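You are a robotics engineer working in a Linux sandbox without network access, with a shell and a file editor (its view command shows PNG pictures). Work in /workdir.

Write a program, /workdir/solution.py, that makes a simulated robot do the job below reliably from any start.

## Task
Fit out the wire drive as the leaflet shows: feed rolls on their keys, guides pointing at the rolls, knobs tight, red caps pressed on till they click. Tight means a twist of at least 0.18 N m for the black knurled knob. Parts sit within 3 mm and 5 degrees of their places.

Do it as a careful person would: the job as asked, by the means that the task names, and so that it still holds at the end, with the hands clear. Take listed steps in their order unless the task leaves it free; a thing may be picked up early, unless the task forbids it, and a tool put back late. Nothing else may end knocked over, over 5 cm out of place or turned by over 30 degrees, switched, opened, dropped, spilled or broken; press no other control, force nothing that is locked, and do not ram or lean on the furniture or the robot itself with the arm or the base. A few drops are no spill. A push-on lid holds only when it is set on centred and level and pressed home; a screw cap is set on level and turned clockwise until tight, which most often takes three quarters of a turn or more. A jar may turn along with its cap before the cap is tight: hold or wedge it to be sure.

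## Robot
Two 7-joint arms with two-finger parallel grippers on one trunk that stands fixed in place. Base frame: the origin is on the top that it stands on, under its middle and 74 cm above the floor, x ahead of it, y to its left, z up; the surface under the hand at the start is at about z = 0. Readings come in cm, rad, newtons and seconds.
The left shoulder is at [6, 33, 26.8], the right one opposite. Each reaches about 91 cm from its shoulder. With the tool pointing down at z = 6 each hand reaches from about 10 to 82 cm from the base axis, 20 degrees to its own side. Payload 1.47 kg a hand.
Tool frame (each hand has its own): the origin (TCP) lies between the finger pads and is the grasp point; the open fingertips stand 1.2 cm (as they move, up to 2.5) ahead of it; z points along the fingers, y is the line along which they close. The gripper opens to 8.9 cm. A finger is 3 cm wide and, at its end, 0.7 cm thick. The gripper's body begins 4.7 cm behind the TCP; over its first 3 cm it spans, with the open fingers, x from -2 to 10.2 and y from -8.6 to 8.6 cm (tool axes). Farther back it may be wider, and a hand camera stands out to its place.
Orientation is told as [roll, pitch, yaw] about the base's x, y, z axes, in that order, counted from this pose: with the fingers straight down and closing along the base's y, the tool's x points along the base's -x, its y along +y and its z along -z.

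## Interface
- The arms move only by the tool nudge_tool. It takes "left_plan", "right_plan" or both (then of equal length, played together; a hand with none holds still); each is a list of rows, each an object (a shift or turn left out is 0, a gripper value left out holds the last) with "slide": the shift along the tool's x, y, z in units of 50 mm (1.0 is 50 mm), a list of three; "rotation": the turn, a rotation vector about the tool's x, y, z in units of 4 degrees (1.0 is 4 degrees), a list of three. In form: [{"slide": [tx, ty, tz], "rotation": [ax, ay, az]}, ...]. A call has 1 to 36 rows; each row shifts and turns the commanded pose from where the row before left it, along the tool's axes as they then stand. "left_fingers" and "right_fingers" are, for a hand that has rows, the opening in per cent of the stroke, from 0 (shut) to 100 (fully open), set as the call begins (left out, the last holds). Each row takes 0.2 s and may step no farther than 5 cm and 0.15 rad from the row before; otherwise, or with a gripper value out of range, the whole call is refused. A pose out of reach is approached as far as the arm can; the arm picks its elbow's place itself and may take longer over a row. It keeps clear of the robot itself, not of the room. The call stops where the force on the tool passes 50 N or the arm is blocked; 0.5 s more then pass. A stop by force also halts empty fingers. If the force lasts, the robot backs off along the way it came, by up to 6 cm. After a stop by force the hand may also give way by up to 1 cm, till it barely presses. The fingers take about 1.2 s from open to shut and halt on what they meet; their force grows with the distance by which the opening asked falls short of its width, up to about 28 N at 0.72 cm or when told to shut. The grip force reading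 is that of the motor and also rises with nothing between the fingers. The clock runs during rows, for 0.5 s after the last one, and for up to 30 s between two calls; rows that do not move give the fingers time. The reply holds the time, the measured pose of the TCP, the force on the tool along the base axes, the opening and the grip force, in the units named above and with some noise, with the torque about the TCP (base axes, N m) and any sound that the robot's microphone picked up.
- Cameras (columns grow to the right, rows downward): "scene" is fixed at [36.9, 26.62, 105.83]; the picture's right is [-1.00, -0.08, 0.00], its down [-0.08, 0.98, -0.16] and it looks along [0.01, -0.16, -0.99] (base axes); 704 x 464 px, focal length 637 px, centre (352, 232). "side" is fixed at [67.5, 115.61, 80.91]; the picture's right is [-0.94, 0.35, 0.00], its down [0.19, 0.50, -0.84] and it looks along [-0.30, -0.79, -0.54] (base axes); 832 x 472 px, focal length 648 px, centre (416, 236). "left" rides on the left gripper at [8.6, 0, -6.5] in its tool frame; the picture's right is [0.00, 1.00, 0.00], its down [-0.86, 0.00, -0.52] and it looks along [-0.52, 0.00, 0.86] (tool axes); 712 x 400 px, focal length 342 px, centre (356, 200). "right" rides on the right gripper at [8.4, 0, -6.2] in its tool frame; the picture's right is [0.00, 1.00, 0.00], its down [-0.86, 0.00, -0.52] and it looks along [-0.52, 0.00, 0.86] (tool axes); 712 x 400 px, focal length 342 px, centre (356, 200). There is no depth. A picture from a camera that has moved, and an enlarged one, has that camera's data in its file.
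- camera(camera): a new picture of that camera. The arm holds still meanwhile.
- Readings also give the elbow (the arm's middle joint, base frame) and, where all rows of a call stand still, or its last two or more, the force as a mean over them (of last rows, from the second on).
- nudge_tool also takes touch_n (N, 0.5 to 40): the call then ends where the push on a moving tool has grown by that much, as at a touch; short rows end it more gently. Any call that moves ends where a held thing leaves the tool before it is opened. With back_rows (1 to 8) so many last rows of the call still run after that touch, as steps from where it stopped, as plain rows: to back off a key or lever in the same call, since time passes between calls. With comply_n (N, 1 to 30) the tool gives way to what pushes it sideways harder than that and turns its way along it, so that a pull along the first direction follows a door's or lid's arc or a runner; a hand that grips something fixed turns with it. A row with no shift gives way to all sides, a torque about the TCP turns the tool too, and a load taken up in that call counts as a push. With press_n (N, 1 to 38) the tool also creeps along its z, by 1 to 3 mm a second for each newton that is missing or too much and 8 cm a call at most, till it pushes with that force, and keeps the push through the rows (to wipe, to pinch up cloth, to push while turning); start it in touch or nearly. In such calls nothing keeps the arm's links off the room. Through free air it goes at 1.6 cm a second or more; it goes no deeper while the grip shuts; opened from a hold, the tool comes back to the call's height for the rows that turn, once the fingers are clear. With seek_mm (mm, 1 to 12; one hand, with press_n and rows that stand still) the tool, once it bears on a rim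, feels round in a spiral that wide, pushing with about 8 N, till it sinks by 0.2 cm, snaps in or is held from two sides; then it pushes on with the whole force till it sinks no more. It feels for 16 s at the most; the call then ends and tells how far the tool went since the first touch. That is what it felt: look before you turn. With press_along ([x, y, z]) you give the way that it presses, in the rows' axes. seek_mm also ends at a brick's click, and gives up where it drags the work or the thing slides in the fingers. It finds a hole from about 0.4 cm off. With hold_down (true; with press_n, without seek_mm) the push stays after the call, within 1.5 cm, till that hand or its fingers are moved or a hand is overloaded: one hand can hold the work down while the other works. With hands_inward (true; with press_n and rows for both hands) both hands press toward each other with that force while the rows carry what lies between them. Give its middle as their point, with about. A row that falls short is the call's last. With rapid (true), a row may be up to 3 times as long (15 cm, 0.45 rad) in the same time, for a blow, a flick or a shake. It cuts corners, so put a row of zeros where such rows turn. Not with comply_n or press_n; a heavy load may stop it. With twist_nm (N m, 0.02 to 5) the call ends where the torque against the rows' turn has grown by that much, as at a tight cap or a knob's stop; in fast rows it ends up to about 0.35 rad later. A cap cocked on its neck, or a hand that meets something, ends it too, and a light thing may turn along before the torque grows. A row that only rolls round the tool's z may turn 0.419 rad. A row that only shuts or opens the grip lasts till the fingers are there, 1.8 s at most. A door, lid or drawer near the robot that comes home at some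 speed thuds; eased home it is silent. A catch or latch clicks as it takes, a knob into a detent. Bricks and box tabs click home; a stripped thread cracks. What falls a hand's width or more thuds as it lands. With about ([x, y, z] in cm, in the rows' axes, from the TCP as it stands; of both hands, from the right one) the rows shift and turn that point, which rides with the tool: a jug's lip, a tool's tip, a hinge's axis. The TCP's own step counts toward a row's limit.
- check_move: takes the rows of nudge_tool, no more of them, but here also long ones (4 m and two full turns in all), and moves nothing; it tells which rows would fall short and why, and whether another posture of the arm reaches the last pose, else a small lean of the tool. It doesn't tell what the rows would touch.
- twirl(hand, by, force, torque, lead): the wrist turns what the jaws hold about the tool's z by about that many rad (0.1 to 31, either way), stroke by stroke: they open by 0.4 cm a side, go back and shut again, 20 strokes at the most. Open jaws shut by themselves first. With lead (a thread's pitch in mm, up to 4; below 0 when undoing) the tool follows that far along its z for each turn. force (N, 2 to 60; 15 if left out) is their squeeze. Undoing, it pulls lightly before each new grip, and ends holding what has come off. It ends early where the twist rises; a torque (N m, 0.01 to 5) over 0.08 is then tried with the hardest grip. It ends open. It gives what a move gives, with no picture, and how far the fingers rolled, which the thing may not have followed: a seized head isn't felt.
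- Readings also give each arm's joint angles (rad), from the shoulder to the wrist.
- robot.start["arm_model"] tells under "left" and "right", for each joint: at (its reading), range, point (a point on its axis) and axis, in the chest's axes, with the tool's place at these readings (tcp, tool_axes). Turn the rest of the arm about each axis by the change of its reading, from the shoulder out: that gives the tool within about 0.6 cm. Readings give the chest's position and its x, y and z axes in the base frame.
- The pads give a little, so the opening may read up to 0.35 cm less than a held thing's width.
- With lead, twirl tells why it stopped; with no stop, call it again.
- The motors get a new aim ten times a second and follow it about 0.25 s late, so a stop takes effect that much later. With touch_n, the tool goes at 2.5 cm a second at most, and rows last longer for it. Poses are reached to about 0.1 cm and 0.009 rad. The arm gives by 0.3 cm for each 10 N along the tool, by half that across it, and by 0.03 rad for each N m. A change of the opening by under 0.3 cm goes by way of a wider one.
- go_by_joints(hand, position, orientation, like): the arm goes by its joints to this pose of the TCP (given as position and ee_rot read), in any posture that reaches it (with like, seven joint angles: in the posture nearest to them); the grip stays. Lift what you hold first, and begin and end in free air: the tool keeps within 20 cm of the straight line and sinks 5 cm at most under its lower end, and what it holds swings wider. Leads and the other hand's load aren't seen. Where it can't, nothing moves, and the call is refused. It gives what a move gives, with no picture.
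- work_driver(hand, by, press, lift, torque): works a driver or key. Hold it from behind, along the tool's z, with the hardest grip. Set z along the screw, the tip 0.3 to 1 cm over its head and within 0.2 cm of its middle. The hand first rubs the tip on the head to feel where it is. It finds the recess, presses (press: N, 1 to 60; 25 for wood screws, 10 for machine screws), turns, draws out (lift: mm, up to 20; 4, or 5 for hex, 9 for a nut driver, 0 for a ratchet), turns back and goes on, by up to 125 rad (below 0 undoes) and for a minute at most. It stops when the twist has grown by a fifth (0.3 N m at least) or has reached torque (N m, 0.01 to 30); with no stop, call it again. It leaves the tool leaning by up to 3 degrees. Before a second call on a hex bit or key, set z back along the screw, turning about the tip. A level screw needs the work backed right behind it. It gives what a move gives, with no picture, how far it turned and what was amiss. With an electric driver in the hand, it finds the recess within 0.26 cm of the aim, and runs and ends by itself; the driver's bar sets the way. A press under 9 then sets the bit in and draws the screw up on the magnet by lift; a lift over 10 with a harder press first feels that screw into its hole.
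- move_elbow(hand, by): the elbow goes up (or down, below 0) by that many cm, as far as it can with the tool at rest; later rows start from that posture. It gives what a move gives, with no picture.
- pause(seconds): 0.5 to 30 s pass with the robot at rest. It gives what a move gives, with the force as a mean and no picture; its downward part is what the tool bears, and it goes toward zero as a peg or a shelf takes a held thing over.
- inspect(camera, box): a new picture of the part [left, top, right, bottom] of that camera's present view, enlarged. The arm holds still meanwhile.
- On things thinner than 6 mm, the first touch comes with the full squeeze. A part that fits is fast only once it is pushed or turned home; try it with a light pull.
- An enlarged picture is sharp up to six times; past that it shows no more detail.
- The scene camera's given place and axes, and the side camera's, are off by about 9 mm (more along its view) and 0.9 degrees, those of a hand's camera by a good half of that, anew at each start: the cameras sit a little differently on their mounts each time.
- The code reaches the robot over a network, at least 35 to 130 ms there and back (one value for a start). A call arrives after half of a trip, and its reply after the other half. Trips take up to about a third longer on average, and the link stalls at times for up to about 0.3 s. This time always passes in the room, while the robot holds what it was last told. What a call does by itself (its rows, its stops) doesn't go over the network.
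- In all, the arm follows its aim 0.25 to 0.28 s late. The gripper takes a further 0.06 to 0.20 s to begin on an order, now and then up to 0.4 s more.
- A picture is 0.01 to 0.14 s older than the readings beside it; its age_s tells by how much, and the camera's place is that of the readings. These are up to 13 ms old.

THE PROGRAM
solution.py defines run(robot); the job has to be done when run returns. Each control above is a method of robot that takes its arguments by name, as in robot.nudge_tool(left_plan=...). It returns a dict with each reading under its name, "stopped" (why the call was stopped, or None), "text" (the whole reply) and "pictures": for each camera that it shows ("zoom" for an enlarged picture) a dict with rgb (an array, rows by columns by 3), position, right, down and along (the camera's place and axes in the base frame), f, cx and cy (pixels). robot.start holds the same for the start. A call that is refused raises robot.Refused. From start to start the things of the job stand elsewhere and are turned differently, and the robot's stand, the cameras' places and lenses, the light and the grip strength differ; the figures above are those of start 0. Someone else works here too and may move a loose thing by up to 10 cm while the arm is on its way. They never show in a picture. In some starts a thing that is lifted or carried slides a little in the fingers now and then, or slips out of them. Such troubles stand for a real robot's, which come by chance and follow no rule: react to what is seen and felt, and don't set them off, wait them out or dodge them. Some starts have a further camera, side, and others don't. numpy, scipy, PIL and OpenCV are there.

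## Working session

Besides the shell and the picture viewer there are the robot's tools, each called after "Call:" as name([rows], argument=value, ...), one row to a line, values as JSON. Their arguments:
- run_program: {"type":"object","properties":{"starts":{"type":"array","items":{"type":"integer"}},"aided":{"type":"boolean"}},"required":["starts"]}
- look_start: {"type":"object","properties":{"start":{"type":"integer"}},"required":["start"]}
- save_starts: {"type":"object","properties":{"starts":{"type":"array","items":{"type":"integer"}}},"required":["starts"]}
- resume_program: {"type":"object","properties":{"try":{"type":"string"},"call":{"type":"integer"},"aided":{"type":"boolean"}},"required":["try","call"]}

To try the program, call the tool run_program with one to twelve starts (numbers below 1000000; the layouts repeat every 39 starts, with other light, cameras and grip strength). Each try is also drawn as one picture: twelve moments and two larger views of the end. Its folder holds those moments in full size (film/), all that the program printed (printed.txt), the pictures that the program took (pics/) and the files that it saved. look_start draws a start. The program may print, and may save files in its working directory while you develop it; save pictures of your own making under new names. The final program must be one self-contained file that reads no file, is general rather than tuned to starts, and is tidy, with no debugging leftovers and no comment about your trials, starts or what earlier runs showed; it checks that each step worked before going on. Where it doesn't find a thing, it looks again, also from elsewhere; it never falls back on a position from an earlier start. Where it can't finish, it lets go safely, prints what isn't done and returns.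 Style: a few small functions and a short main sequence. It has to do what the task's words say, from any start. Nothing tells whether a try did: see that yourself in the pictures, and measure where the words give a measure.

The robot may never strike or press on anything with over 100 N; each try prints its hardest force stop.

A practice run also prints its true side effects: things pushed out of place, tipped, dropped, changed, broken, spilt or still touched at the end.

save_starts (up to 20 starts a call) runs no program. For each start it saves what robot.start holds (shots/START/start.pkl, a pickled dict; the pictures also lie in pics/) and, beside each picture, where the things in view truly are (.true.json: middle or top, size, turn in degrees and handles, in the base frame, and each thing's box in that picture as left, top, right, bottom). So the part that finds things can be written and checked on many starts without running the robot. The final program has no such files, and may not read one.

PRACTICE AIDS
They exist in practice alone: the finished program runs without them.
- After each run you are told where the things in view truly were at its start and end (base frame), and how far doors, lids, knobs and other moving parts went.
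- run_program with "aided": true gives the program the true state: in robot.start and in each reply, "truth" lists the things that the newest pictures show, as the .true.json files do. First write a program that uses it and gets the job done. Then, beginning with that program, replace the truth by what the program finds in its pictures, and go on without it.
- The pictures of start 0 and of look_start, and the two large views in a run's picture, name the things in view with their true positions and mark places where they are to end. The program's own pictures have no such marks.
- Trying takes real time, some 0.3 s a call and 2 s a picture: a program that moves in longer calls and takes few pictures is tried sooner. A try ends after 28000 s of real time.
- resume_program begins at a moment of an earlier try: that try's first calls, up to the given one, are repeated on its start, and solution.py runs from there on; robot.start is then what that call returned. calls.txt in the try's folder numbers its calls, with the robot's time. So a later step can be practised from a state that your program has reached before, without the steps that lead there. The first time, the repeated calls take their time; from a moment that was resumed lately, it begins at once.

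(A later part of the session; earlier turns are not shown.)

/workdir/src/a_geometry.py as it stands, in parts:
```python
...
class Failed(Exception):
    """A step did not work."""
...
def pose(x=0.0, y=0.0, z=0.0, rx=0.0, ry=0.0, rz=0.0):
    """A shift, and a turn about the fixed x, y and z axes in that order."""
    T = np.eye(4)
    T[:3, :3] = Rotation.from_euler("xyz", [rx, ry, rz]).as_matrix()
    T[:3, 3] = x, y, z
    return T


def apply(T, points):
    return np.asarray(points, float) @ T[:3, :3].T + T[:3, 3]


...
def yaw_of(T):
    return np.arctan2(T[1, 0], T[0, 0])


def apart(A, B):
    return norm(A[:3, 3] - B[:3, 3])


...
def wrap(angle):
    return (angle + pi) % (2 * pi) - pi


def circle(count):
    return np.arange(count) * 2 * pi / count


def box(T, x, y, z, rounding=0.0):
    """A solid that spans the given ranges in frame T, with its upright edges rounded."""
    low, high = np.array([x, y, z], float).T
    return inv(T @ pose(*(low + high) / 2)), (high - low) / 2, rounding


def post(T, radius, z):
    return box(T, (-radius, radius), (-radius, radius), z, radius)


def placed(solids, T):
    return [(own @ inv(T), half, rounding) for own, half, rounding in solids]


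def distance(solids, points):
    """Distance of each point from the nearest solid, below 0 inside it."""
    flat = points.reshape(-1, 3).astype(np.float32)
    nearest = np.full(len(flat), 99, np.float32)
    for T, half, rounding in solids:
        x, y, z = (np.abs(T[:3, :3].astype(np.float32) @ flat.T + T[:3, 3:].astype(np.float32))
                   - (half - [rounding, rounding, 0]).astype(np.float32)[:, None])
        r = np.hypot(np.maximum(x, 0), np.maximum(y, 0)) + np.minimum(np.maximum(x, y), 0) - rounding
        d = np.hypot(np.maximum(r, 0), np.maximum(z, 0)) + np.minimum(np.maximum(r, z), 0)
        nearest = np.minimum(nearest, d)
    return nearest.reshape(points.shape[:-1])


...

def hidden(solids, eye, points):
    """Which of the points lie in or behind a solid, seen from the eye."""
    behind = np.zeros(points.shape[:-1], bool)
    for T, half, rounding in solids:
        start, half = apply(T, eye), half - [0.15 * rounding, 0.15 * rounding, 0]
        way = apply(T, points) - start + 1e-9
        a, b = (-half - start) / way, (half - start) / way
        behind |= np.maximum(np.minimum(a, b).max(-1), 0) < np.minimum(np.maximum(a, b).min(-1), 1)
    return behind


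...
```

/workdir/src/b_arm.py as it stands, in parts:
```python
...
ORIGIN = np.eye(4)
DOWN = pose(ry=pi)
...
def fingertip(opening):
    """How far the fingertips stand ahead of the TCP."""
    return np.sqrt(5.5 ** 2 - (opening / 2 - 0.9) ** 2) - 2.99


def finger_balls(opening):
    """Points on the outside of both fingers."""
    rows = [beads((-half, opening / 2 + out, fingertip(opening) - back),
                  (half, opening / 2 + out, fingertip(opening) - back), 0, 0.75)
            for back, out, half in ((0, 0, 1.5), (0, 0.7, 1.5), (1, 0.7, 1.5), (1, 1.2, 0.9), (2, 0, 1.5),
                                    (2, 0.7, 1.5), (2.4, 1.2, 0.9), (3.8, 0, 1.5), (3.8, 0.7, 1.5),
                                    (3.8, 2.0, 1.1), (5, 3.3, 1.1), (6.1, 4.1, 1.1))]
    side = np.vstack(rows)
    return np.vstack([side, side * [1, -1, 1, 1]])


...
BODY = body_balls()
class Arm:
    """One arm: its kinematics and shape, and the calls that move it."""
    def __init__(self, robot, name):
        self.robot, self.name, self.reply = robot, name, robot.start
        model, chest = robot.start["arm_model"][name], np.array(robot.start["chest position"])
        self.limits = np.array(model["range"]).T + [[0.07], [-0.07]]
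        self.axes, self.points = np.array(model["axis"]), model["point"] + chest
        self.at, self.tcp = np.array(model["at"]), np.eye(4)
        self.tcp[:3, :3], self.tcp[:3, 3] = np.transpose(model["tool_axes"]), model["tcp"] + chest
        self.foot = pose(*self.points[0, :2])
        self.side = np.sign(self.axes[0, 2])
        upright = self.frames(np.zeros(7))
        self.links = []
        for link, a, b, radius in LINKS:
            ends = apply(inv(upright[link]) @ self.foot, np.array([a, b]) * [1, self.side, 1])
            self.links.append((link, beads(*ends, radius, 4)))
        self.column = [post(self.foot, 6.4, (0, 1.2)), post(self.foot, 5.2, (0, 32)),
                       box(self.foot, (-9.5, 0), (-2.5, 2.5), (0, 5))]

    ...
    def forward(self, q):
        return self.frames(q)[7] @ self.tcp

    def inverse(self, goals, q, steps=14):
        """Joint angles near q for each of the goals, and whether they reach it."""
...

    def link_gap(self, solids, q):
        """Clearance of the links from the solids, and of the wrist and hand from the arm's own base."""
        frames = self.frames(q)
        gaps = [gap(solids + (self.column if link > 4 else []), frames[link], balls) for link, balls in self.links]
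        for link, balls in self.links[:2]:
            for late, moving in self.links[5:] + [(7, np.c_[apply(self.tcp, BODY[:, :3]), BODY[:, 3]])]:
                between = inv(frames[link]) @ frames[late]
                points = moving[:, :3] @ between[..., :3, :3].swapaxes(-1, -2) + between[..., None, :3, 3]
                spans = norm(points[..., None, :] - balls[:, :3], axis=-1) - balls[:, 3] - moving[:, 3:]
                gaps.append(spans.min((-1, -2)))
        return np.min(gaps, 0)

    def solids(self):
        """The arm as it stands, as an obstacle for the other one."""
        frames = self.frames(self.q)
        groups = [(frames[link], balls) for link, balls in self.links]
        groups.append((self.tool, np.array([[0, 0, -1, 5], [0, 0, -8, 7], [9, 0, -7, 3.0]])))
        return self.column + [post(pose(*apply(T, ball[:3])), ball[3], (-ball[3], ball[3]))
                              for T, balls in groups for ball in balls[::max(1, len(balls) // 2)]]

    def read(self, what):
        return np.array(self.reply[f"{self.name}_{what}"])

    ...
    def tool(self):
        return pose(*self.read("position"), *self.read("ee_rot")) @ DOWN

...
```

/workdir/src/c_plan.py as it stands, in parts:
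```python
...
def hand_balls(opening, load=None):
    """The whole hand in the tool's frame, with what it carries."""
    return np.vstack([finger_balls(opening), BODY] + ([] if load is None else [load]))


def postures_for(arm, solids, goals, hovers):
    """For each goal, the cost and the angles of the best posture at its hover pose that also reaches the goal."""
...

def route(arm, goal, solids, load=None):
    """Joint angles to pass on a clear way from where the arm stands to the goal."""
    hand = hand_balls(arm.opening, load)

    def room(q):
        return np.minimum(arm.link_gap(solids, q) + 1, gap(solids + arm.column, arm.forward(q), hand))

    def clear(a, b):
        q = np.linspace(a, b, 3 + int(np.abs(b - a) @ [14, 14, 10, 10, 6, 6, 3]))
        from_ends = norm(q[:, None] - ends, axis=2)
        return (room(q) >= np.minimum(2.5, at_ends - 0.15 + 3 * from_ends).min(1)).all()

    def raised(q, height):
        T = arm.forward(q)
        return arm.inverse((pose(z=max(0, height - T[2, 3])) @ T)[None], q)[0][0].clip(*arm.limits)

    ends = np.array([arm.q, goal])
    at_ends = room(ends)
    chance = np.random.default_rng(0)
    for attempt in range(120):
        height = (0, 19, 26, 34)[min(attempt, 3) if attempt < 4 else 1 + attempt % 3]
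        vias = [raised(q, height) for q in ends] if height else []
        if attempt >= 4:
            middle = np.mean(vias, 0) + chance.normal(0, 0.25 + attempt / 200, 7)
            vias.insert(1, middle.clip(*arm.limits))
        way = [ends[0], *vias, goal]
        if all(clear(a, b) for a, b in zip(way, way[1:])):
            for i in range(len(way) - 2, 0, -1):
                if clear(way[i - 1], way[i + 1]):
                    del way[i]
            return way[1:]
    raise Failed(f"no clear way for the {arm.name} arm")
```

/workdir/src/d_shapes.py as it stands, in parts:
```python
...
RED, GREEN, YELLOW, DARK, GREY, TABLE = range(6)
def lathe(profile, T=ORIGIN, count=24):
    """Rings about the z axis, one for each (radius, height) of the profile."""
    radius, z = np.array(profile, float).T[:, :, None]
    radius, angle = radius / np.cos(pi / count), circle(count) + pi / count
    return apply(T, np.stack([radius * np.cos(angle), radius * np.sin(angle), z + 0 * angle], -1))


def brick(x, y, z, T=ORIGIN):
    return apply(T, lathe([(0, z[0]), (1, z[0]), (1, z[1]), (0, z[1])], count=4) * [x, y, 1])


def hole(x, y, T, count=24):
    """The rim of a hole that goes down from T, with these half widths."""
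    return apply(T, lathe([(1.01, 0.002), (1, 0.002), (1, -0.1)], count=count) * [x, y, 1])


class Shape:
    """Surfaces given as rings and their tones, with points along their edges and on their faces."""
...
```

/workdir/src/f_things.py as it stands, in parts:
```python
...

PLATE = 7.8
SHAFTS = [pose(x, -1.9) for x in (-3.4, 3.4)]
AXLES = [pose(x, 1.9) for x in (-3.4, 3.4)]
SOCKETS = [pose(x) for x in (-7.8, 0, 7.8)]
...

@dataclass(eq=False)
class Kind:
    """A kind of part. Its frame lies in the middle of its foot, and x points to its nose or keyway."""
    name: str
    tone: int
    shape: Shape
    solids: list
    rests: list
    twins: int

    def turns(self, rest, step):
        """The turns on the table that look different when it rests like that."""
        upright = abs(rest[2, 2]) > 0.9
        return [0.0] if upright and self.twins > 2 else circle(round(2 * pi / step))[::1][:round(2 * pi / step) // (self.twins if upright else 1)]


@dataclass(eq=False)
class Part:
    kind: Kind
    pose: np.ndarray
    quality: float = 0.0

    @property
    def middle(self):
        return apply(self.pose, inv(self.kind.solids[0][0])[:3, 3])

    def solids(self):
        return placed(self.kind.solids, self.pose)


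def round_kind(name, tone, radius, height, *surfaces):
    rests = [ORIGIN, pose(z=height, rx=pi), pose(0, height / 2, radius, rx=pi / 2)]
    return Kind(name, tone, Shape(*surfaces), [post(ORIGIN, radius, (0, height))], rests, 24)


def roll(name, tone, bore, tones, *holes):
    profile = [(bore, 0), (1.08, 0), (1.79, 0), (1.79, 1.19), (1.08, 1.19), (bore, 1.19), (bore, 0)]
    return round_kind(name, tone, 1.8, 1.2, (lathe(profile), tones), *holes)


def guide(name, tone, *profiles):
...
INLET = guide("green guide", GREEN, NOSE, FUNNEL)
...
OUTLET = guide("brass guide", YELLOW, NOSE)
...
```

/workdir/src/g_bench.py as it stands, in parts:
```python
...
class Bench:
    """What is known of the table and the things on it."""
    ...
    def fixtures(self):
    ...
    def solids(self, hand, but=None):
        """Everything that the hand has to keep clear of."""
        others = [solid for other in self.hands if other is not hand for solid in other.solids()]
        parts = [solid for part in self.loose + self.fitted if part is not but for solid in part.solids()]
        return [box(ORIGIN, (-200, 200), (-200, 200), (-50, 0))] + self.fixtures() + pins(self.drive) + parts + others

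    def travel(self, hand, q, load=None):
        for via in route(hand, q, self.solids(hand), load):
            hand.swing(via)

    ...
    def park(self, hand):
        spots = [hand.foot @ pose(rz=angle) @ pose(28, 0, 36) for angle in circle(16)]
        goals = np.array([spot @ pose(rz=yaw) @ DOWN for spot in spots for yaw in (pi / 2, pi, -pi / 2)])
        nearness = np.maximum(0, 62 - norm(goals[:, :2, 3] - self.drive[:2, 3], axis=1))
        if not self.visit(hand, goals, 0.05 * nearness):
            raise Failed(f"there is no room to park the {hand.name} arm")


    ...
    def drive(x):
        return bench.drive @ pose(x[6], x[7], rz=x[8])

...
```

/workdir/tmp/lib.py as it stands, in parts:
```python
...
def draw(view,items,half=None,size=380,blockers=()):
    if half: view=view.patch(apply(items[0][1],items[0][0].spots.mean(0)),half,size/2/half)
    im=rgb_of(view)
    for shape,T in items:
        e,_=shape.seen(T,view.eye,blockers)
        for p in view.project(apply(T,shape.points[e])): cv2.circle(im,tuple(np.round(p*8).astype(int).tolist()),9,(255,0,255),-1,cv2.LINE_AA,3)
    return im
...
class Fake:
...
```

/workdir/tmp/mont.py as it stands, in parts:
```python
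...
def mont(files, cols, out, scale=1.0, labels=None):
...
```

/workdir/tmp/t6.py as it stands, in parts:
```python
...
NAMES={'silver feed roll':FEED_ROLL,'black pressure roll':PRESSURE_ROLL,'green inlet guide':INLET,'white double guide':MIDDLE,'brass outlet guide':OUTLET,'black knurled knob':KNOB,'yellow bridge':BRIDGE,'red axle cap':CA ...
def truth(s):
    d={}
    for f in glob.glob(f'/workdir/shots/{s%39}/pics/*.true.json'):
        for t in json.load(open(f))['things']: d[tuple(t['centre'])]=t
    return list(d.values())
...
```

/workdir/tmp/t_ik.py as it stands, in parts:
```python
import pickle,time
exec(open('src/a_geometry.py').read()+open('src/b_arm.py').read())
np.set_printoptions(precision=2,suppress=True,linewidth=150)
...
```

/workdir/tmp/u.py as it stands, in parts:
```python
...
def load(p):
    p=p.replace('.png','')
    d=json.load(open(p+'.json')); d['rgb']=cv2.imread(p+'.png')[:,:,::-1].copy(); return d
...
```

View /workdir/tmp/m1.png

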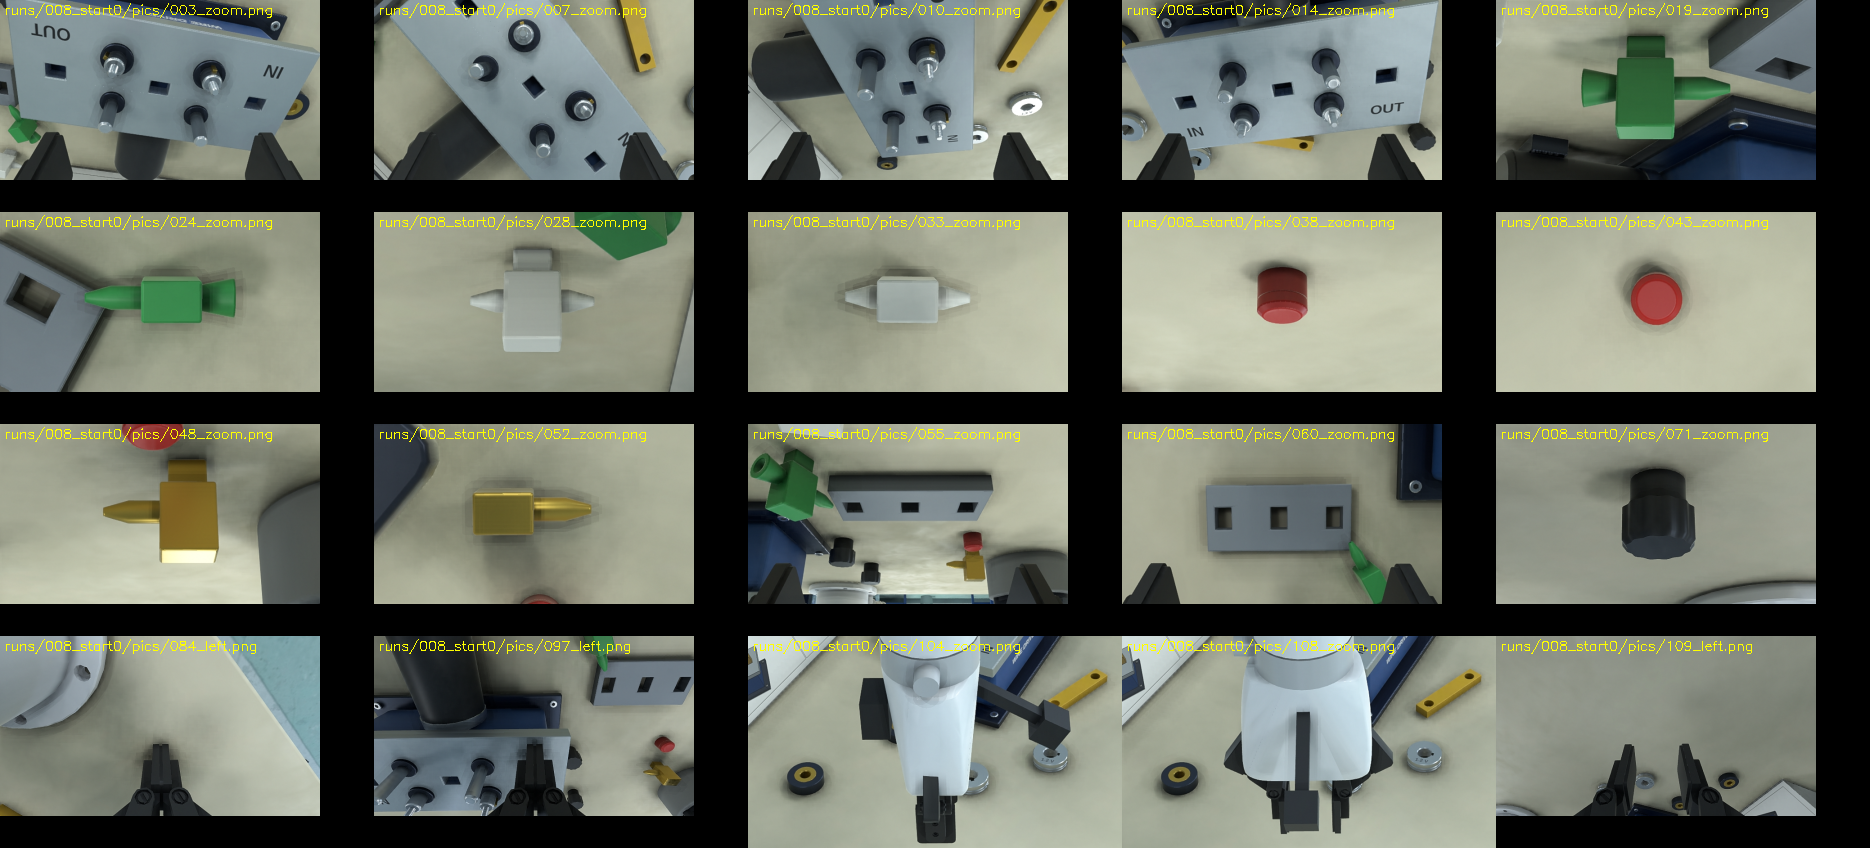

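```bash
cd /workdir && export OMP_NUM_THREADS=1 && cp -r src tmp/src_v1 && python3 - <<'EOF'
import re
p='src/a_geometry.py'; s=open(p).read()
old=s[s.index('def distance('):s.index('def hidden(')]
new='''def distance(solids, points, far=9.0):
    """Distance of each point from the nearest solid: below 0 inside it, and far at the most."""
    flat = np.ascontiguousarray(points.reshape(-1, 3).T, np.float32)
    nearest, low, high = np.full(flat.shape[1], far, np.float32), flat.min(1), flat.max(1)
    for T, half, rounding in solids:
        if (np.abs(apply(T, (low + high) / 2)) - np.abs(T[:3, :3]) @ (high - low) / 2 < half + far).all():
            x, y, z = (np.abs(np.float32(T[:3, :3]) @ flat + np.float32(T[:3, 3:]))
                       - np.float32(half - [rounding, rounding, 0])[:, None])
            r = np.sqrt(x.clip(0) ** 2 + y.clip(0) ** 2) + np.minimum(np.maximum(x, y), 0) - np.float32(rounding)
            outside = np.sqrt(r.clip(0) ** 2 + z.clip(0) ** 2)
            nearest = np.minimum(nearest, outside + np.minimum(np.maximum(r, z), 0))
    return nearest.reshape(points.shape[:-1])


def riding(poses, balls):
    """The middles of the balls (x, y, z, radius) when they ride on each of the poses."""
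    return balls[:, :3] @ poses[..., :3, :3].swapaxes(-1, -2) + poses[..., None, :3, 3]


def gap(solids, poses, balls):
    """For each pose, the clearance of the balls that ride on it."""
    return (distance(solids, riding(poses, balls), balls[:, 3].max() + 3) - balls[:, 3]).min(-1)


'''
s=s.replace(old,new); open(p,'w').write(s)

p='src/b_arm.py'; s=open(p).read()
old=s[s.index('    def link_gap('):s.index('    def solids(self):')]
new='''    def link_gap(self, solids, q):
        """Clearance of the links from the solids, and of the wrist and hand from the arm's own first links."""
        frames = self.frames(q)
        points = np.concatenate([riding(frames[link], balls) for link, balls in self.links], -2)
        link, radius = np.array([(link, ball[3]) for link, balls in self.links for ball in balls]).T
        spans = norm(points[..., link < 3, None, :] - points[..., None, link > 5, :], axis=-1)
        return np.min([(distance(solids, points[..., link < 7, :]) - radius[link < 7]).min(-1),
                       (distance(self.column, points[..., link > 4, :]) - radius[link > 4]).min(-1),
                       (spans - radius[link < 3, None] - radius[link > 5]).min((-1, -2))], 0)

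'''
s=s.replace(old,new)
s=s.replace('''        self.links = []
        for link''','''        self.links = [(7, np.c_[apply(self.tcp, BODY[:, :3]), BODY[:, 3]])]
        for link''')
s=s.replace("groups = [(frames[link], balls) for link, balls in self.links]","groups = [(frames[link], balls) for link, balls in self.links[1:]]")
open(p,'w').write(s)

p='src/c_plan.py'; s=open(p).read()
old=s[s.index('def route('):]
new='''def route(arm, goal, solids, load=None):
    """Joint angles to pass on a clear way from where the arm stands to the goal, grown from both ends."""
    hand, ends, chance = hand_balls(arm.opening, load), np.array([arm.q, goal]), np.random.default_rng(0)

    def room(q):
        return np.minimum(arm.link_gap(solids, q) + 1, gap(solids + arm.column, arm.forward(q), hand))

    def clear(a, b):
        q = np.linspace(a, b, 3 + int(np.abs(b - a) @ [14, 14, 10, 10, 6, 6, 3]))
        needed = np.minimum(2.5, at_ends - 0.15 + 3 * norm(q[:, None] - ends, axis=2)).min(1)
        return all((room(q[i::3]) >= needed[i::3]).all() for i in (1, 0, 2))

    def step(q, attempt):
        T = arm.forward(q)
        if attempt < 6:
            return arm.inverse((pose(z=max(3, 19 + attempt // 2 * 7 - T[2, 3])) @ T)[None], q)[0][0]
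        if attempt % 4 < 2:
            return arm.inverse((pose(*chance.normal((0, 0, 6), 9)) @ T)[None], q)[0][0]
        return q + chance.normal(0, [0.6, 0.3, 0.4, 0.3, 0.4, 0.4, 0.8])

    def shortened(way):
        far = next(i for i in range(len(way) - 1, 0, -1) if i == 1 or clear(way[0], way[i]))
        return [way[far]] + (shortened(way[far:]) if far < len(way) - 1 else [])

    at_ends, trees = room(ends), [[[q]] for q in ends]
    if clear(*ends):
        return [goal]
    for attempt in range(500):
        tree, other = trees[attempt % 2], trees[1 - attempt % 2]
        branch = tree[-1 if attempt < 6 else chance.integers(len(tree))]
        q = step(branch[-1], attempt).clip(*arm.limits)
        if clear(branch[-1], q):
            tree.append(branch + [q])
            meeting = min(other, key=lambda way: norm(way[-1] - q) + chance.random() * (attempt > 5) - 0.3 * len(way))
            if clear(q, meeting[-1]):
                return shortened((tree[-1] + meeting[::-1])[::1 - 2 * (attempt % 2)])
    raise Failed(f"there is no clear way for the {arm.name} arm")


'''
s=s.replace(old,new); open(p,'w').write(s)
EOF
cat > tmp/sim.py <<'EOF'
from t6 import *
DR=pickle.load(open('/workdir/tmp/drives.pkl','rb'))
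def setq(h,q,opening=None):
    T=h.forward(q); r=dict(h.reply); n=h.name
    r[n+'_joint angles']=q; r[n+'_position']=T[:3,3]; r[n+'_ee_rot']=Rotation.from_matrix((T@DOWN)[:3,:3]).as_euler('xyz')
    if opening is not None: r[n+'_width']=opening
    h.reply=r
Arm.swing=lambda s,q:(setq(s,q),SW.append(1))
Arm.nudge=lambda s,*a,**k:None
SW=[]
def part_of(t):
    k=NAMES[t['name']]; rest=k.rests[0] if t['tilt']<10 else k.rests[1]
    c={INLET:(.4,0,1.8),OUTLET:(1,0,1.8)}.get(k,inv(k.solids[0][0])[:3,3])
    T=pose(rz=np.radians(t['yaw']))@rest
    return Part(k,pose(*(np.array(t['centre'])-apply(T,c)))@T)
def world(s,full=True):
    b=Bench(Fake(s)); b.drive=pose(*DR[s][0][:2],PLATE,rz=DR[s][1])
    b.hands.sort(key=lambda h:apart(h.foot,b.drive))
    if full:
        T=[t for t in truth(s) if t['name']=='leaflet'][0]
        b.leaflet=pose(*T['centre'][:2],rz=np.radians(T['yaw']))@pose(y=-9.65)
        b.loose=[part_of(t) for t in truth(s) if t['name']!='leaflet']
        for h in b.hands: h.drive=b.drive
    return b
if __name__=='__main__':
  for s in DR:
    b=world(s,False); t=time.time(); SW.clear()
    try: b.park(b.hands[1]); r=b.hands[1].tool[:3,3].round()
    except Failed as f: r=f
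    print(s,r,len(SW),round(time.time()-t,1),len(world(s).loose),end=' | ')
EOF
python3 tmp/sim.py
```

```text
0 [ -5. -59.  36.] 4 1.4 12 | 1 [-5. 59. 36.] 3 3.5 12 | 2 [-14.  53.  36.] 4 1.4 12 | 3 [-5. 59. 36.] 3 1.6 12 | 4 [-14. -53.  36.] 3 4.7 12 | 5 [-22.  33.  36.] 2 3.0 12 | 6 [ -5. -59.  36.] 3 1.3 12 | 7 [32. 44. 36.] 1 0.2 12 | 8 [32. 44. 36.] 1 0.3 11 | 9 [-22.  33.  36.] 3 0.9 12 | 10 [-14.  53.  36.] 3 1.6 12 | 11 [ -5. -59.  36.] 3 1.4 12 | 12 [32. 44. 36.] 1 0.2 12 | 13 [32. 44. 36.] 1 0.2 12 | 14 [-22.  33.  36.] 3 1.8 12 | 15 [32. 44. 36.] 1 0.3 12 | 16 [-14.  53.  36.] 4 2.6 12 | 17 [-14.  53.  36.] 3 5.1 12 | Trying another way: there is no clear way for the right arm
18 [-14. -53.  36.] 3 14.8 12 | 19 [-14.  53.  36.] 4 8.3 12 | 20 [-5. 59. 36.] 3 1.2 12 | 21 [32. 44. 36.] 1 0.2 12 | 22 [32. 44. 36.] 1 0.2 12 | 23 [-14.  53.  36.] 3 1.7 12 | 24 [-14.  53.  36.] 3 3.2 12 | 25 [32. 44. 36.] 1 0.2 12 | 26 [-14. -53.  36.] 3 8.8 12 | 27 [-5. 59. 36.] 3 1.3 12 | Traceback (most recent call last):
  File "/workdir/tmp/sim.py", line 30, in <module>
    print(s,r,len(SW),round(time.time()-t,1),len(world(s).loose),end=' | ')
                                                 ~~~~~^^^
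  File "/workdir/tmp/sim.py", line 20, in world
    T=[t for t in truth(s) if t['name']=='leaflet'][0]
      ~~~~~~~~~~~~~~~~~~~~~~~~~~~~~~~~~~~~~~~~~~~~~^^^
IndexError: list index out of range
```

```bash
cd /workdir && export OMP_NUM_THREADS=1 && python3 - <<'EOF'
p='src/f_things.py'; s=open(p).read()
old=s[s.index('@dataclass(eq=False)\nclass Kind'):]
new='''@dataclass(eq=False)
class Kind:
    """A kind of part. Its frame lies in the middle of its foot, and x points to its nose or keyway."""
    name: str
    tone: int
    shape: Shape
    solids: list
    rests: list  # how it can lie on the table, upright first
    pinches: list  # where the pads may close along y, and the width there
    spins: int  # how many equal pinches there are round its z axis
    twins: int  # how many turns about its z axis fit the drive equally


@dataclass(eq=False)
class Part:
    kind: Kind
    pose: np.ndarray
    quality: float = 0.0

    @property
    def middle(self):
        return apply(self.pose, inv(self.kind.solids[0][0])[:3, 3])

    @property
    def upright(self):
        return self.pose[2, 2] > 0.9

    def solids(self):
        return placed(self.kind.solids, self.pose)


def round_kind(name, tone, radius, height, pinch, profile, tones=None, twins=24):
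    rests = [ORIGIN, pose(0, height / 2, radius, rx=pi / 2)] + [pose(z=height, rx=pi)] * (height > radius)
    return Kind(name, tone, Shape((lathe(profile), tones or tone)), [post(ORIGIN, radius, (0, height))], rests,
                [(pose(z=pinch), 2 * radius)], 24, twins)


def roll(name, tone, bore, tones, twins):
    profile = [(bore, 0), (1.08, 0), (1.79, 0), (1.79, 1.19), (1.08, 1.19), (bore, 1.19), (bore, 0)]
    return round_kind(name, tone, 1.8, 1.2, 0.7, profile, tones, twins)


def guide(name, tone, *profiles, twins=1):
    """A block on its peg, with a nose or funnel ahead and behind."""
    ends = [(profile, pose(z=1.88, ry=side * pi / 2)) for profile, side in zip(profiles, (1, -1))]
    shape = Shape((brick(0.7, 0.5, (0, 1)), tone), (brick(0.99, 0.69, (1.01, 3.59)), tone),
                  *[(lathe(profile, T, 12), tone) for profile, T in ends])
    solids = [box(ORIGIN, (-1, 1), (-0.7, 0.7), (0, 3.6))] + [post(T, p[0][0] + 0.1, (1, p[-1][1])) for p, T in ends]
    rests = [ORIGIN, pose(0, 1.8, 0.7, rx=pi / 2), pose(0, -1.8, 0.7, rx=-pi / 2), pose(z=3.6, rx=pi)]
    pinches = [(pose(z=2.0), 1.4), (pose(z=3.1), 1.4), (pose(z=3.1, rz=pi / 2), 2.0)]
    return Kind(name, tone, shape, solids, rests, pinches, 2, twins)


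NOSE = [(0.4, 1), (0.4, 2.1), (0.16, 3), (0, 3)]
SHORT_NOSE = [(0.4, 1), (0.4, 1.3), (0.16, 2.2), (0, 2.2)]
FUNNEL = [(0.4, 1), (0.68, 2.2), (0, 2.2)]
FEED_ROLL = roll("feed roll", GREY, 0.76, GREY, 1)
PRESSURE_ROLL = roll("pressure roll", DARK, 0.56, [YELLOW, DARK, DARK, DARK, YELLOW, YELLOW], 24)
INLET = guide("green guide", GREEN, NOSE, FUNNEL)
MIDDLE = guide("white guide", GREY, SHORT_NOSE, SHORT_NOSE, twins=2)
OUTLET = guide("brass guide", YELLOW, NOSE)
KNOB = round_kind("knob", DARK, 1.3, 2.6, 1.85,
                  [(0, 0), (0.98, 0), (0.98, 1.1), (1.25, 1.1), (1.25, 2.4), (1.13, 2.6), (0, 2.6)])
CAP = round_kind("cap", RED, 0.9, 1.5, 0.8, [(0, 0), (0.9, 0), (0.9, 1.28), (0.7, 1.5), (0, 1.5)])
BRIDGE = Kind("bridge", YELLOW,
              Shape((brick(4.59, 0.89, (0, 1)), YELLOW), *[(hole(0.54, 0.54, pose(x, 0, 1)), DARK) for x in (-3.4, 3.4)]),
              [box(ORIGIN, (-4.6, 4.6), (-0.9, 0.9), (0, 1))], [ORIGIN, pose(0, 0.5, 0.9, rx=pi / 2)],
              [(pose(x, 0, 0.7), 1.8) for x in (0, 2.75, -2.75)], 2, 2)
KINDS = [FEED_ROLL, PRESSURE_ROLL, INLET, MIDDLE, OUTLET, KNOB, BRIDGE, CAP]
# The leaflet's steps: each part, and where its foot comes to rest in the drive's frame.
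JOB = ([(FEED_ROLL, T @ pose(z=0.28)) for T in SHAFTS] + [(PRESSURE_ROLL, T @ pose(z=0.28)) for T in AXLES]
       + [(INLET, SOCKETS[0] @ pose(z=-1)), (MIDDLE, SOCKETS[1] @ pose(z=-1)), (OUTLET, SOCKETS[2] @ pose(z=-1, rz=pi))]
       + [(KNOB, T @ pose(z=1.48)) for T in SHAFTS] + [(BRIDGE, pose(0, 1.9, 1.48))]
       + [(CAP, T @ pose(z=2.48)) for T in AXLES])


'''
s=s.replace(old,new); open(p,'w').write(s)
p='src/b_arm.py'; s=open(p).read()
s=s.replace("fingertip(opening) - back), 0, 0.75)","fingertip(opening) - back), 0, 0.5 if back == 0 else 1)")
open(p,'w').write(s)
EOF
cat > src/i_grasp.py <<'EOF'
# ---------------------------------------------------------------- planning a transfer

PLAY = 0.6  # how much wider than a part the fingers open round it
TILTS = [0] + [side * tilt for tilt in (0.25, 0.52, 0.79, 1.05, 1.3, 2.1, 2.36) for side in (1, -1)]


@dataclass
class Transfer:
    """A hand's way of taking a part to a goal: the tool's pose in the part's frame, and the postures at both ends."""
    hand: Hand
    grasp: np.ndarray
    width: float
    goal: np.ndarray
    pick: np.ndarray
    place: np.ndarray


def grasps(kind):
    """Cost, width and tool poses of each way to hold the part, the plainest first."""
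    ways = []
    for (rank, (pinch, width)), tilt, aside in product(enumerate(kind.pinches), TILTS, (0, 0.6, -0.6, 1.1, -1.1)):
        tool = pinch @ pose(ry=tilt) @ DOWN @ pose(aside, 0, 0.45 - fingertip(width))
        ways.append((0.8 * rank + 4 * abs(tilt) + 1.5 * abs(aside), width,
                     np.array([pose(rz=spin) @ tool for spin in circle(kind.spins)])))
    return sorted(ways, key=lambda way: way[0])


def backed_off(tool, rise, length=6.0):
    """The tool so far on its way out from the work: straight up by rise, then back along itself."""
    return pose(z=min(rise, length)) @ tool @ pose(z=min(0, rise - length))


def crowding(solids, tools, rise, width, own=()):
    """The cost of having the fingers so near other things on their way out from each of the tool poses."""
    cost, fingers = np.full(len(tools), np.inf), finger_balls(width + PLAY)
    free = (np.abs(tools[:, 2, 1]) < 0.1) & (gap([TABLE_TOP], tools, hand_balls(width)) > 0.12)
    if free.any():
        way = np.array([backed_off(tools[free], rise, length) for length in (0, 0.3, 0.6, 1, 1.5, 2, 3, 4.5, 6)])
        room = np.minimum(gap(solids[1:] + list(own), way, fingers), gap(solids, way, BODY) - 0.3).min(0)
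        cost[free] = np.where(room > 0.08, 3 * np.maximum(0, 0.8 - room), np.inf)
    return cost


def plan_transfer(bench, hand, part, goal):
    """The best way for the hand to take the part straight to the goal, or None."""
    kind, solids, best, lowest = part.kind, bench.solids(hand, part) + hand.column, None, np.inf
    steps = np.subtract.outer(range(kind.spins), range(kind.spins))
    twins = kind.twins if on_drive(goal) or goal[2, 2] < 0.9 else kind.spins
    unfit = np.where(steps % (kind.spins // twins), np.inf, 0)
    for plainness, width, tools in grasps(kind)[:1 if kind is KNOB and on_drive(goal) else None]:
        if plainness > lowest - 1.5:
            break
        ends = [(T @ tools, rise, placed(kind.solids[1:], T)) for T, rise in ((part.pose, LIFT), (goal, DROP))]
        costs = [crowding(solids, T, rise, width, own) for T, rise, own in ends]
        postures = np.zeros((2, kind.spins, 7))
        for cost, q, (T, rise, _) in zip(costs, postures, ends):
            free = np.isfinite(cost)
            if np.isfinite(costs[0][:, None] + costs[1] + unfit).any():
                effort, q[free] = postures_for(hand, solids[:-len(hand.column)], T[free], backed_off(T[free], rise))
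                cost[free] += effort
        total = plainness + costs[0][:, None] + costs[1] + unfit
        i, k = np.unravel_index(total.argmin(), total.shape)
        if total[i, k] < lowest:
            lowest = total[i, k]
            best = Transfer(hand, tools[i], width, goal @ tools[k] @ inv(tools[i]), postures[0, i], postures[1, k])
    return best


def on_drive(T):
    return T[2, 3] > PLATE - 2


LIFT, DROP = 1.3, 4.5
EOF
python3 - <<'EOF'
p='/workdir/src/g_bench.py'; s=open(p).read()
s=s.replace("[box(ORIGIN, (-200, 200), (-200, 200), (-50, 0))] + self.fixtures()","[TABLE_TOP] + self.fixtures()")
open(p,'w').write(s)
p='/workdir/src/f_things.py'; s=open(p).read()
s=s.replace("PLATE = 7.8\n","PLATE = 7.8\nTABLE_TOP = box(ORIGIN, (-200, 200), (-200, 200), (-50, 0))\n")
open(p,'w').write(s)
p='/workdir/tmp/sim.py'; s=open(p).read()
s=s.replace("""        T=[t for t in truth(s) if t['name']=='leaflet'][0]
        b.leaflet=pose(*T['centre'][:2],rz=np.radians(T['yaw']))@pose(y=-9.65)
""","""        T=[t for t in truth(s) if t['name']=='leaflet']
        b.leaflet=pose(*T[0]['centre'][:2],rz=np.radians(T[0]['yaw']))@pose(y=-9.65) if T else b.drive@pose(0,19,-PLATE)
""")
open(p,'w').write(s)
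EOF
cat > tmp/t11.py <<'EOF'
from sim import *
from multiprocessing import Pool
def work(s):
    b=world(s); b.park(b.hands[1]); t0=time.time(); out=[]; rng=np.random.default_rng(s)
    for kind,seat in JOB:
        goal=b.drive@seat@pose(rz=rng.uniform(0,6.3)*(kind is FEED_ROLL))
        parts=[p for p in b.loose if p.kind is kind]
        if not parts: out.append('?'); b.fitted.append(Part(kind,goal)); continue
        p=parts[0]; tr=plan_transfer(b,b.hands[0],p,goal)
        if tr is None:
            q=[h.q for h in b.hands]; b.park(b.hands[0]); tr=plan_transfer(b,b.hands[1],p,goal)
            out.append(f"[{kind.name} {'OTHER' if tr else 'NONE'} {p.middle.round()}]")
            setq(b.hands[0],q[0])
        else:
            tilt=np.degrees(np.arccos(-tr.grasp[2,2])); h=tr.hand
            try:
                setq(h,h.q,tr.width+PLAY); b.travel(h,tr.pick); b.loose.remove(p); b.travel(h,tr.place,np.c_[apply(inv(tr.grasp),kind.shape.spots[::4]),np.full(50,.1)]); out.append(f"{tilt:.0f}")
            except Failed as f: out.append(f'[{kind.name} {f}]')
        if p in b.loose: b.loose.remove(p)
        b.fitted.append(Part(kind,goal))
    print(s,round(time.time()-t0),' '.join(out),flush=True)
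if __name__=='__main__':
    with Pool(2) as p: p.map(work,list(map(int,sys.argv[1:])) or list(DR),1)
EOF
time python3 tmp/t11.py
```

```text
0 10 0 0 0 0 0 0 14 0 0 0 0 14
1 10 0 0 0 0 14 0 0 0 0 0 0 0
3 9 0 0 0 0 0 0 0 0 0 0 0 0
2 14 0 0 0 0 30 0 0 0 0 0 0 0
4 10 0 0 0 0 0 0 0 0 0 0 0 0
6 16 0 0 0 0 14 0 0 0 0 0 0 0
5 32 0 60 0 0 14 0 0 0 0 0 0 0
7 10 0 0 0 0 0 0 0 0 0 0 0 0
8 14 0 0 [pressure roll NONE [ 23. -12.   1.]] 0 0 0 0 [knob NONE [ 23. -23.   1.]] ? 0 0 0
10 15 0 0 0 0 0 0 0 0 0 0 0 0
9 22 0 14 0 0 [green guide NONE [ 39. -13.   1.]] 0 0 0 0 0 0 0
12 24 0 0 0 0 0 0 0 0 0 0 0 0
11 9 0 0 0 nan 0 0 0 0 0 0 0 0
13 17 nan 14 0 0 0 0 0 0 [knob NONE [ 12. -41.   1.]] 0 0 0
15 12 0 0 0 0 0 0 0 0 0 0 0 0
14 28 0 0 0 0 0 0 0 nan 0 0 0 0
16 9 0 60 0 0 0 0 0 0 0 0 0 0
17 10 0 0 0 0 0 0 0 0 0 0 0 0
19 9 0 0 0 0 0 0 0 0 nan 0 nan 0
20 7 0 0 0 0 0 0 0 0 0 0 0 0
18 27 0 0 [pressure roll NONE [42. 21.  1.]] 0 0 0 0 0 0 0 0 0
21 12 0 0 0 0 0 0 0 [knob NONE [ 24. -28.   1.]] 0 0 [cap NONE [ 21. -32.   1.]] 0
23 10 0 14 0 0 0 0 0 0 nan 0 0 0
22 14 0 60 0 0 0 0 0 0 0 0 0 0
25 15 0 0 0 0 0 0 0 [knob NONE [ 16. -32.   1.]] 0 0 0 0
24 10 0 0 0 0 0 0 0 0 0 0 0 0
27 9 0 0 0 0 0 0 0 0 0 0 0 0
28 16 0 0 0 0 [green guide NONE [ 34. -39.   1.]] 0 0 0 0 0 0 0
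26 19 [feed roll NONE [31. 34.  1.]] 0 0 0 0 0 0 0 0 0 0 14
29 18 0 0 0 0 [green guide NONE [ 44. -46.   1.]] 0 0 0 0 0 0 0
30 20 0 nan 0 0 0 0 [brass guide NONE [18. -9.  1.]] 0 0 0 0 0
31 20 0 60 0 0 0 0 0 0 0 0 0 0
32 10 0 0 0 0 0 0 0 0 0 0 0 0
34 13 nan 0 0 0 0 0 0 0 0 0 0 0
33 15 0 0 0 0 [green guide NONE [ 41. -38.   1.]] 0 0 0 [knob NONE [  8. -44.   1.]] 0 0 0
36 9 0 0 0 0 0 0 0 0 0 0 0 0
37 9 0 0 0 0 14 0 0 0 0 0 0 0
38 6 0 0 0 0 0 0 0 0 0 0 0 0/workdir/tmp/t11.py:15: RuntimeWarning: invalid value encountered in arccos
  tilt=np.degrees(np.arccos(-tr.grasp[2,2])); h=tr.hand
/workdir/tmp/t11.py:15: RuntimeWarning: invalid value encountered in arccos
  tilt=np.degrees(np.arccos(-tr.grasp[2,2])); h=tr.hand

real	5m42.338s
user	11m2.138s
sys	0m0.758s
```

```bash
cd /workdir && export OMP_NUM_THREADS=1 && cat > tmp/t12.py <<'EOF'
from sim import *
cases=[(8,(23,-12)),(8,(23,-23)),(9,(39,-13)),(13,(12,-41)),(18,(42,21)),(21,(24,-28)),(21,(21,-32)),(25,(16,-32)),(28,(34,-39)),(26,(31,34)),(29,(44,-46)),(30,(18,-9)),(33,(41,-38)),(33,(8,-44)),(2,None)]
ims=[];labs=[]
for s,xy in cases:
    b=world(s)
    p=min(b.loose,key=lambda p:norm(p.middle[:2]-xy)) if xy else [p for p in b.loose if p.kind is INLET][0]
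    print(s,p.kind.name,apply(inv(b.drive),p.middle).round(1),round(np.degrees(wrap(yaw_of(p.pose)-yaw_of(b.drive)))),'foot',norm(p.middle[:2]-b.hands[0].foot[:2,3]).round(1))
    v=b.scene.first; ims.append(draw(v,[(p.kind.shape,p.pose)],12,330)); labs.append(f'{s} {p.kind.name}')
mont(ims,5,'tmp/m1.png',1,labs)
EOF
python3 tmp/t12.py
```

```text
8 pressure roll [-8.9 -6.4 -7.2] 104 foot 27.5
8 knob [ 2.4 -6.1 -6.5] 27 foot 20.0
9 green guide [12.9  8.  -7.1] -80 foot 38.9
13 knob [ 16.6 -14.3  -6.5] -8 foot 10.2
18 pressure roll [-5.3  9.  -7.2] 59 foot 38.4
21 knob [ 2.  -3.5 -6.5] 82 foot 18.7
21 cap [ 6.6 -6.1 -7. ] 69 foot 15.3
25 knob [ 11.3 -10.4  -6.5] -129 foot 9.7
28 green guide [14.7  2.4 -7.1] -44 foot 28.7
26 feed roll [-8.  -5.9 -7.2] 61 foot 25.4
29 green guide [19.3 12.8 -7.1] 144 foot 39.7
30 brass guide [28.8  7.2 -7.1] -138 foot 43.3
33 green guide [14.9  8.2 -7.1] -149 foot 35.4
33 knob [ 19.9 -24.8  -6.5] -9 foot 11.1
2 green guide [14.6 -0.6 -7.1] 166 foot 38.5
```

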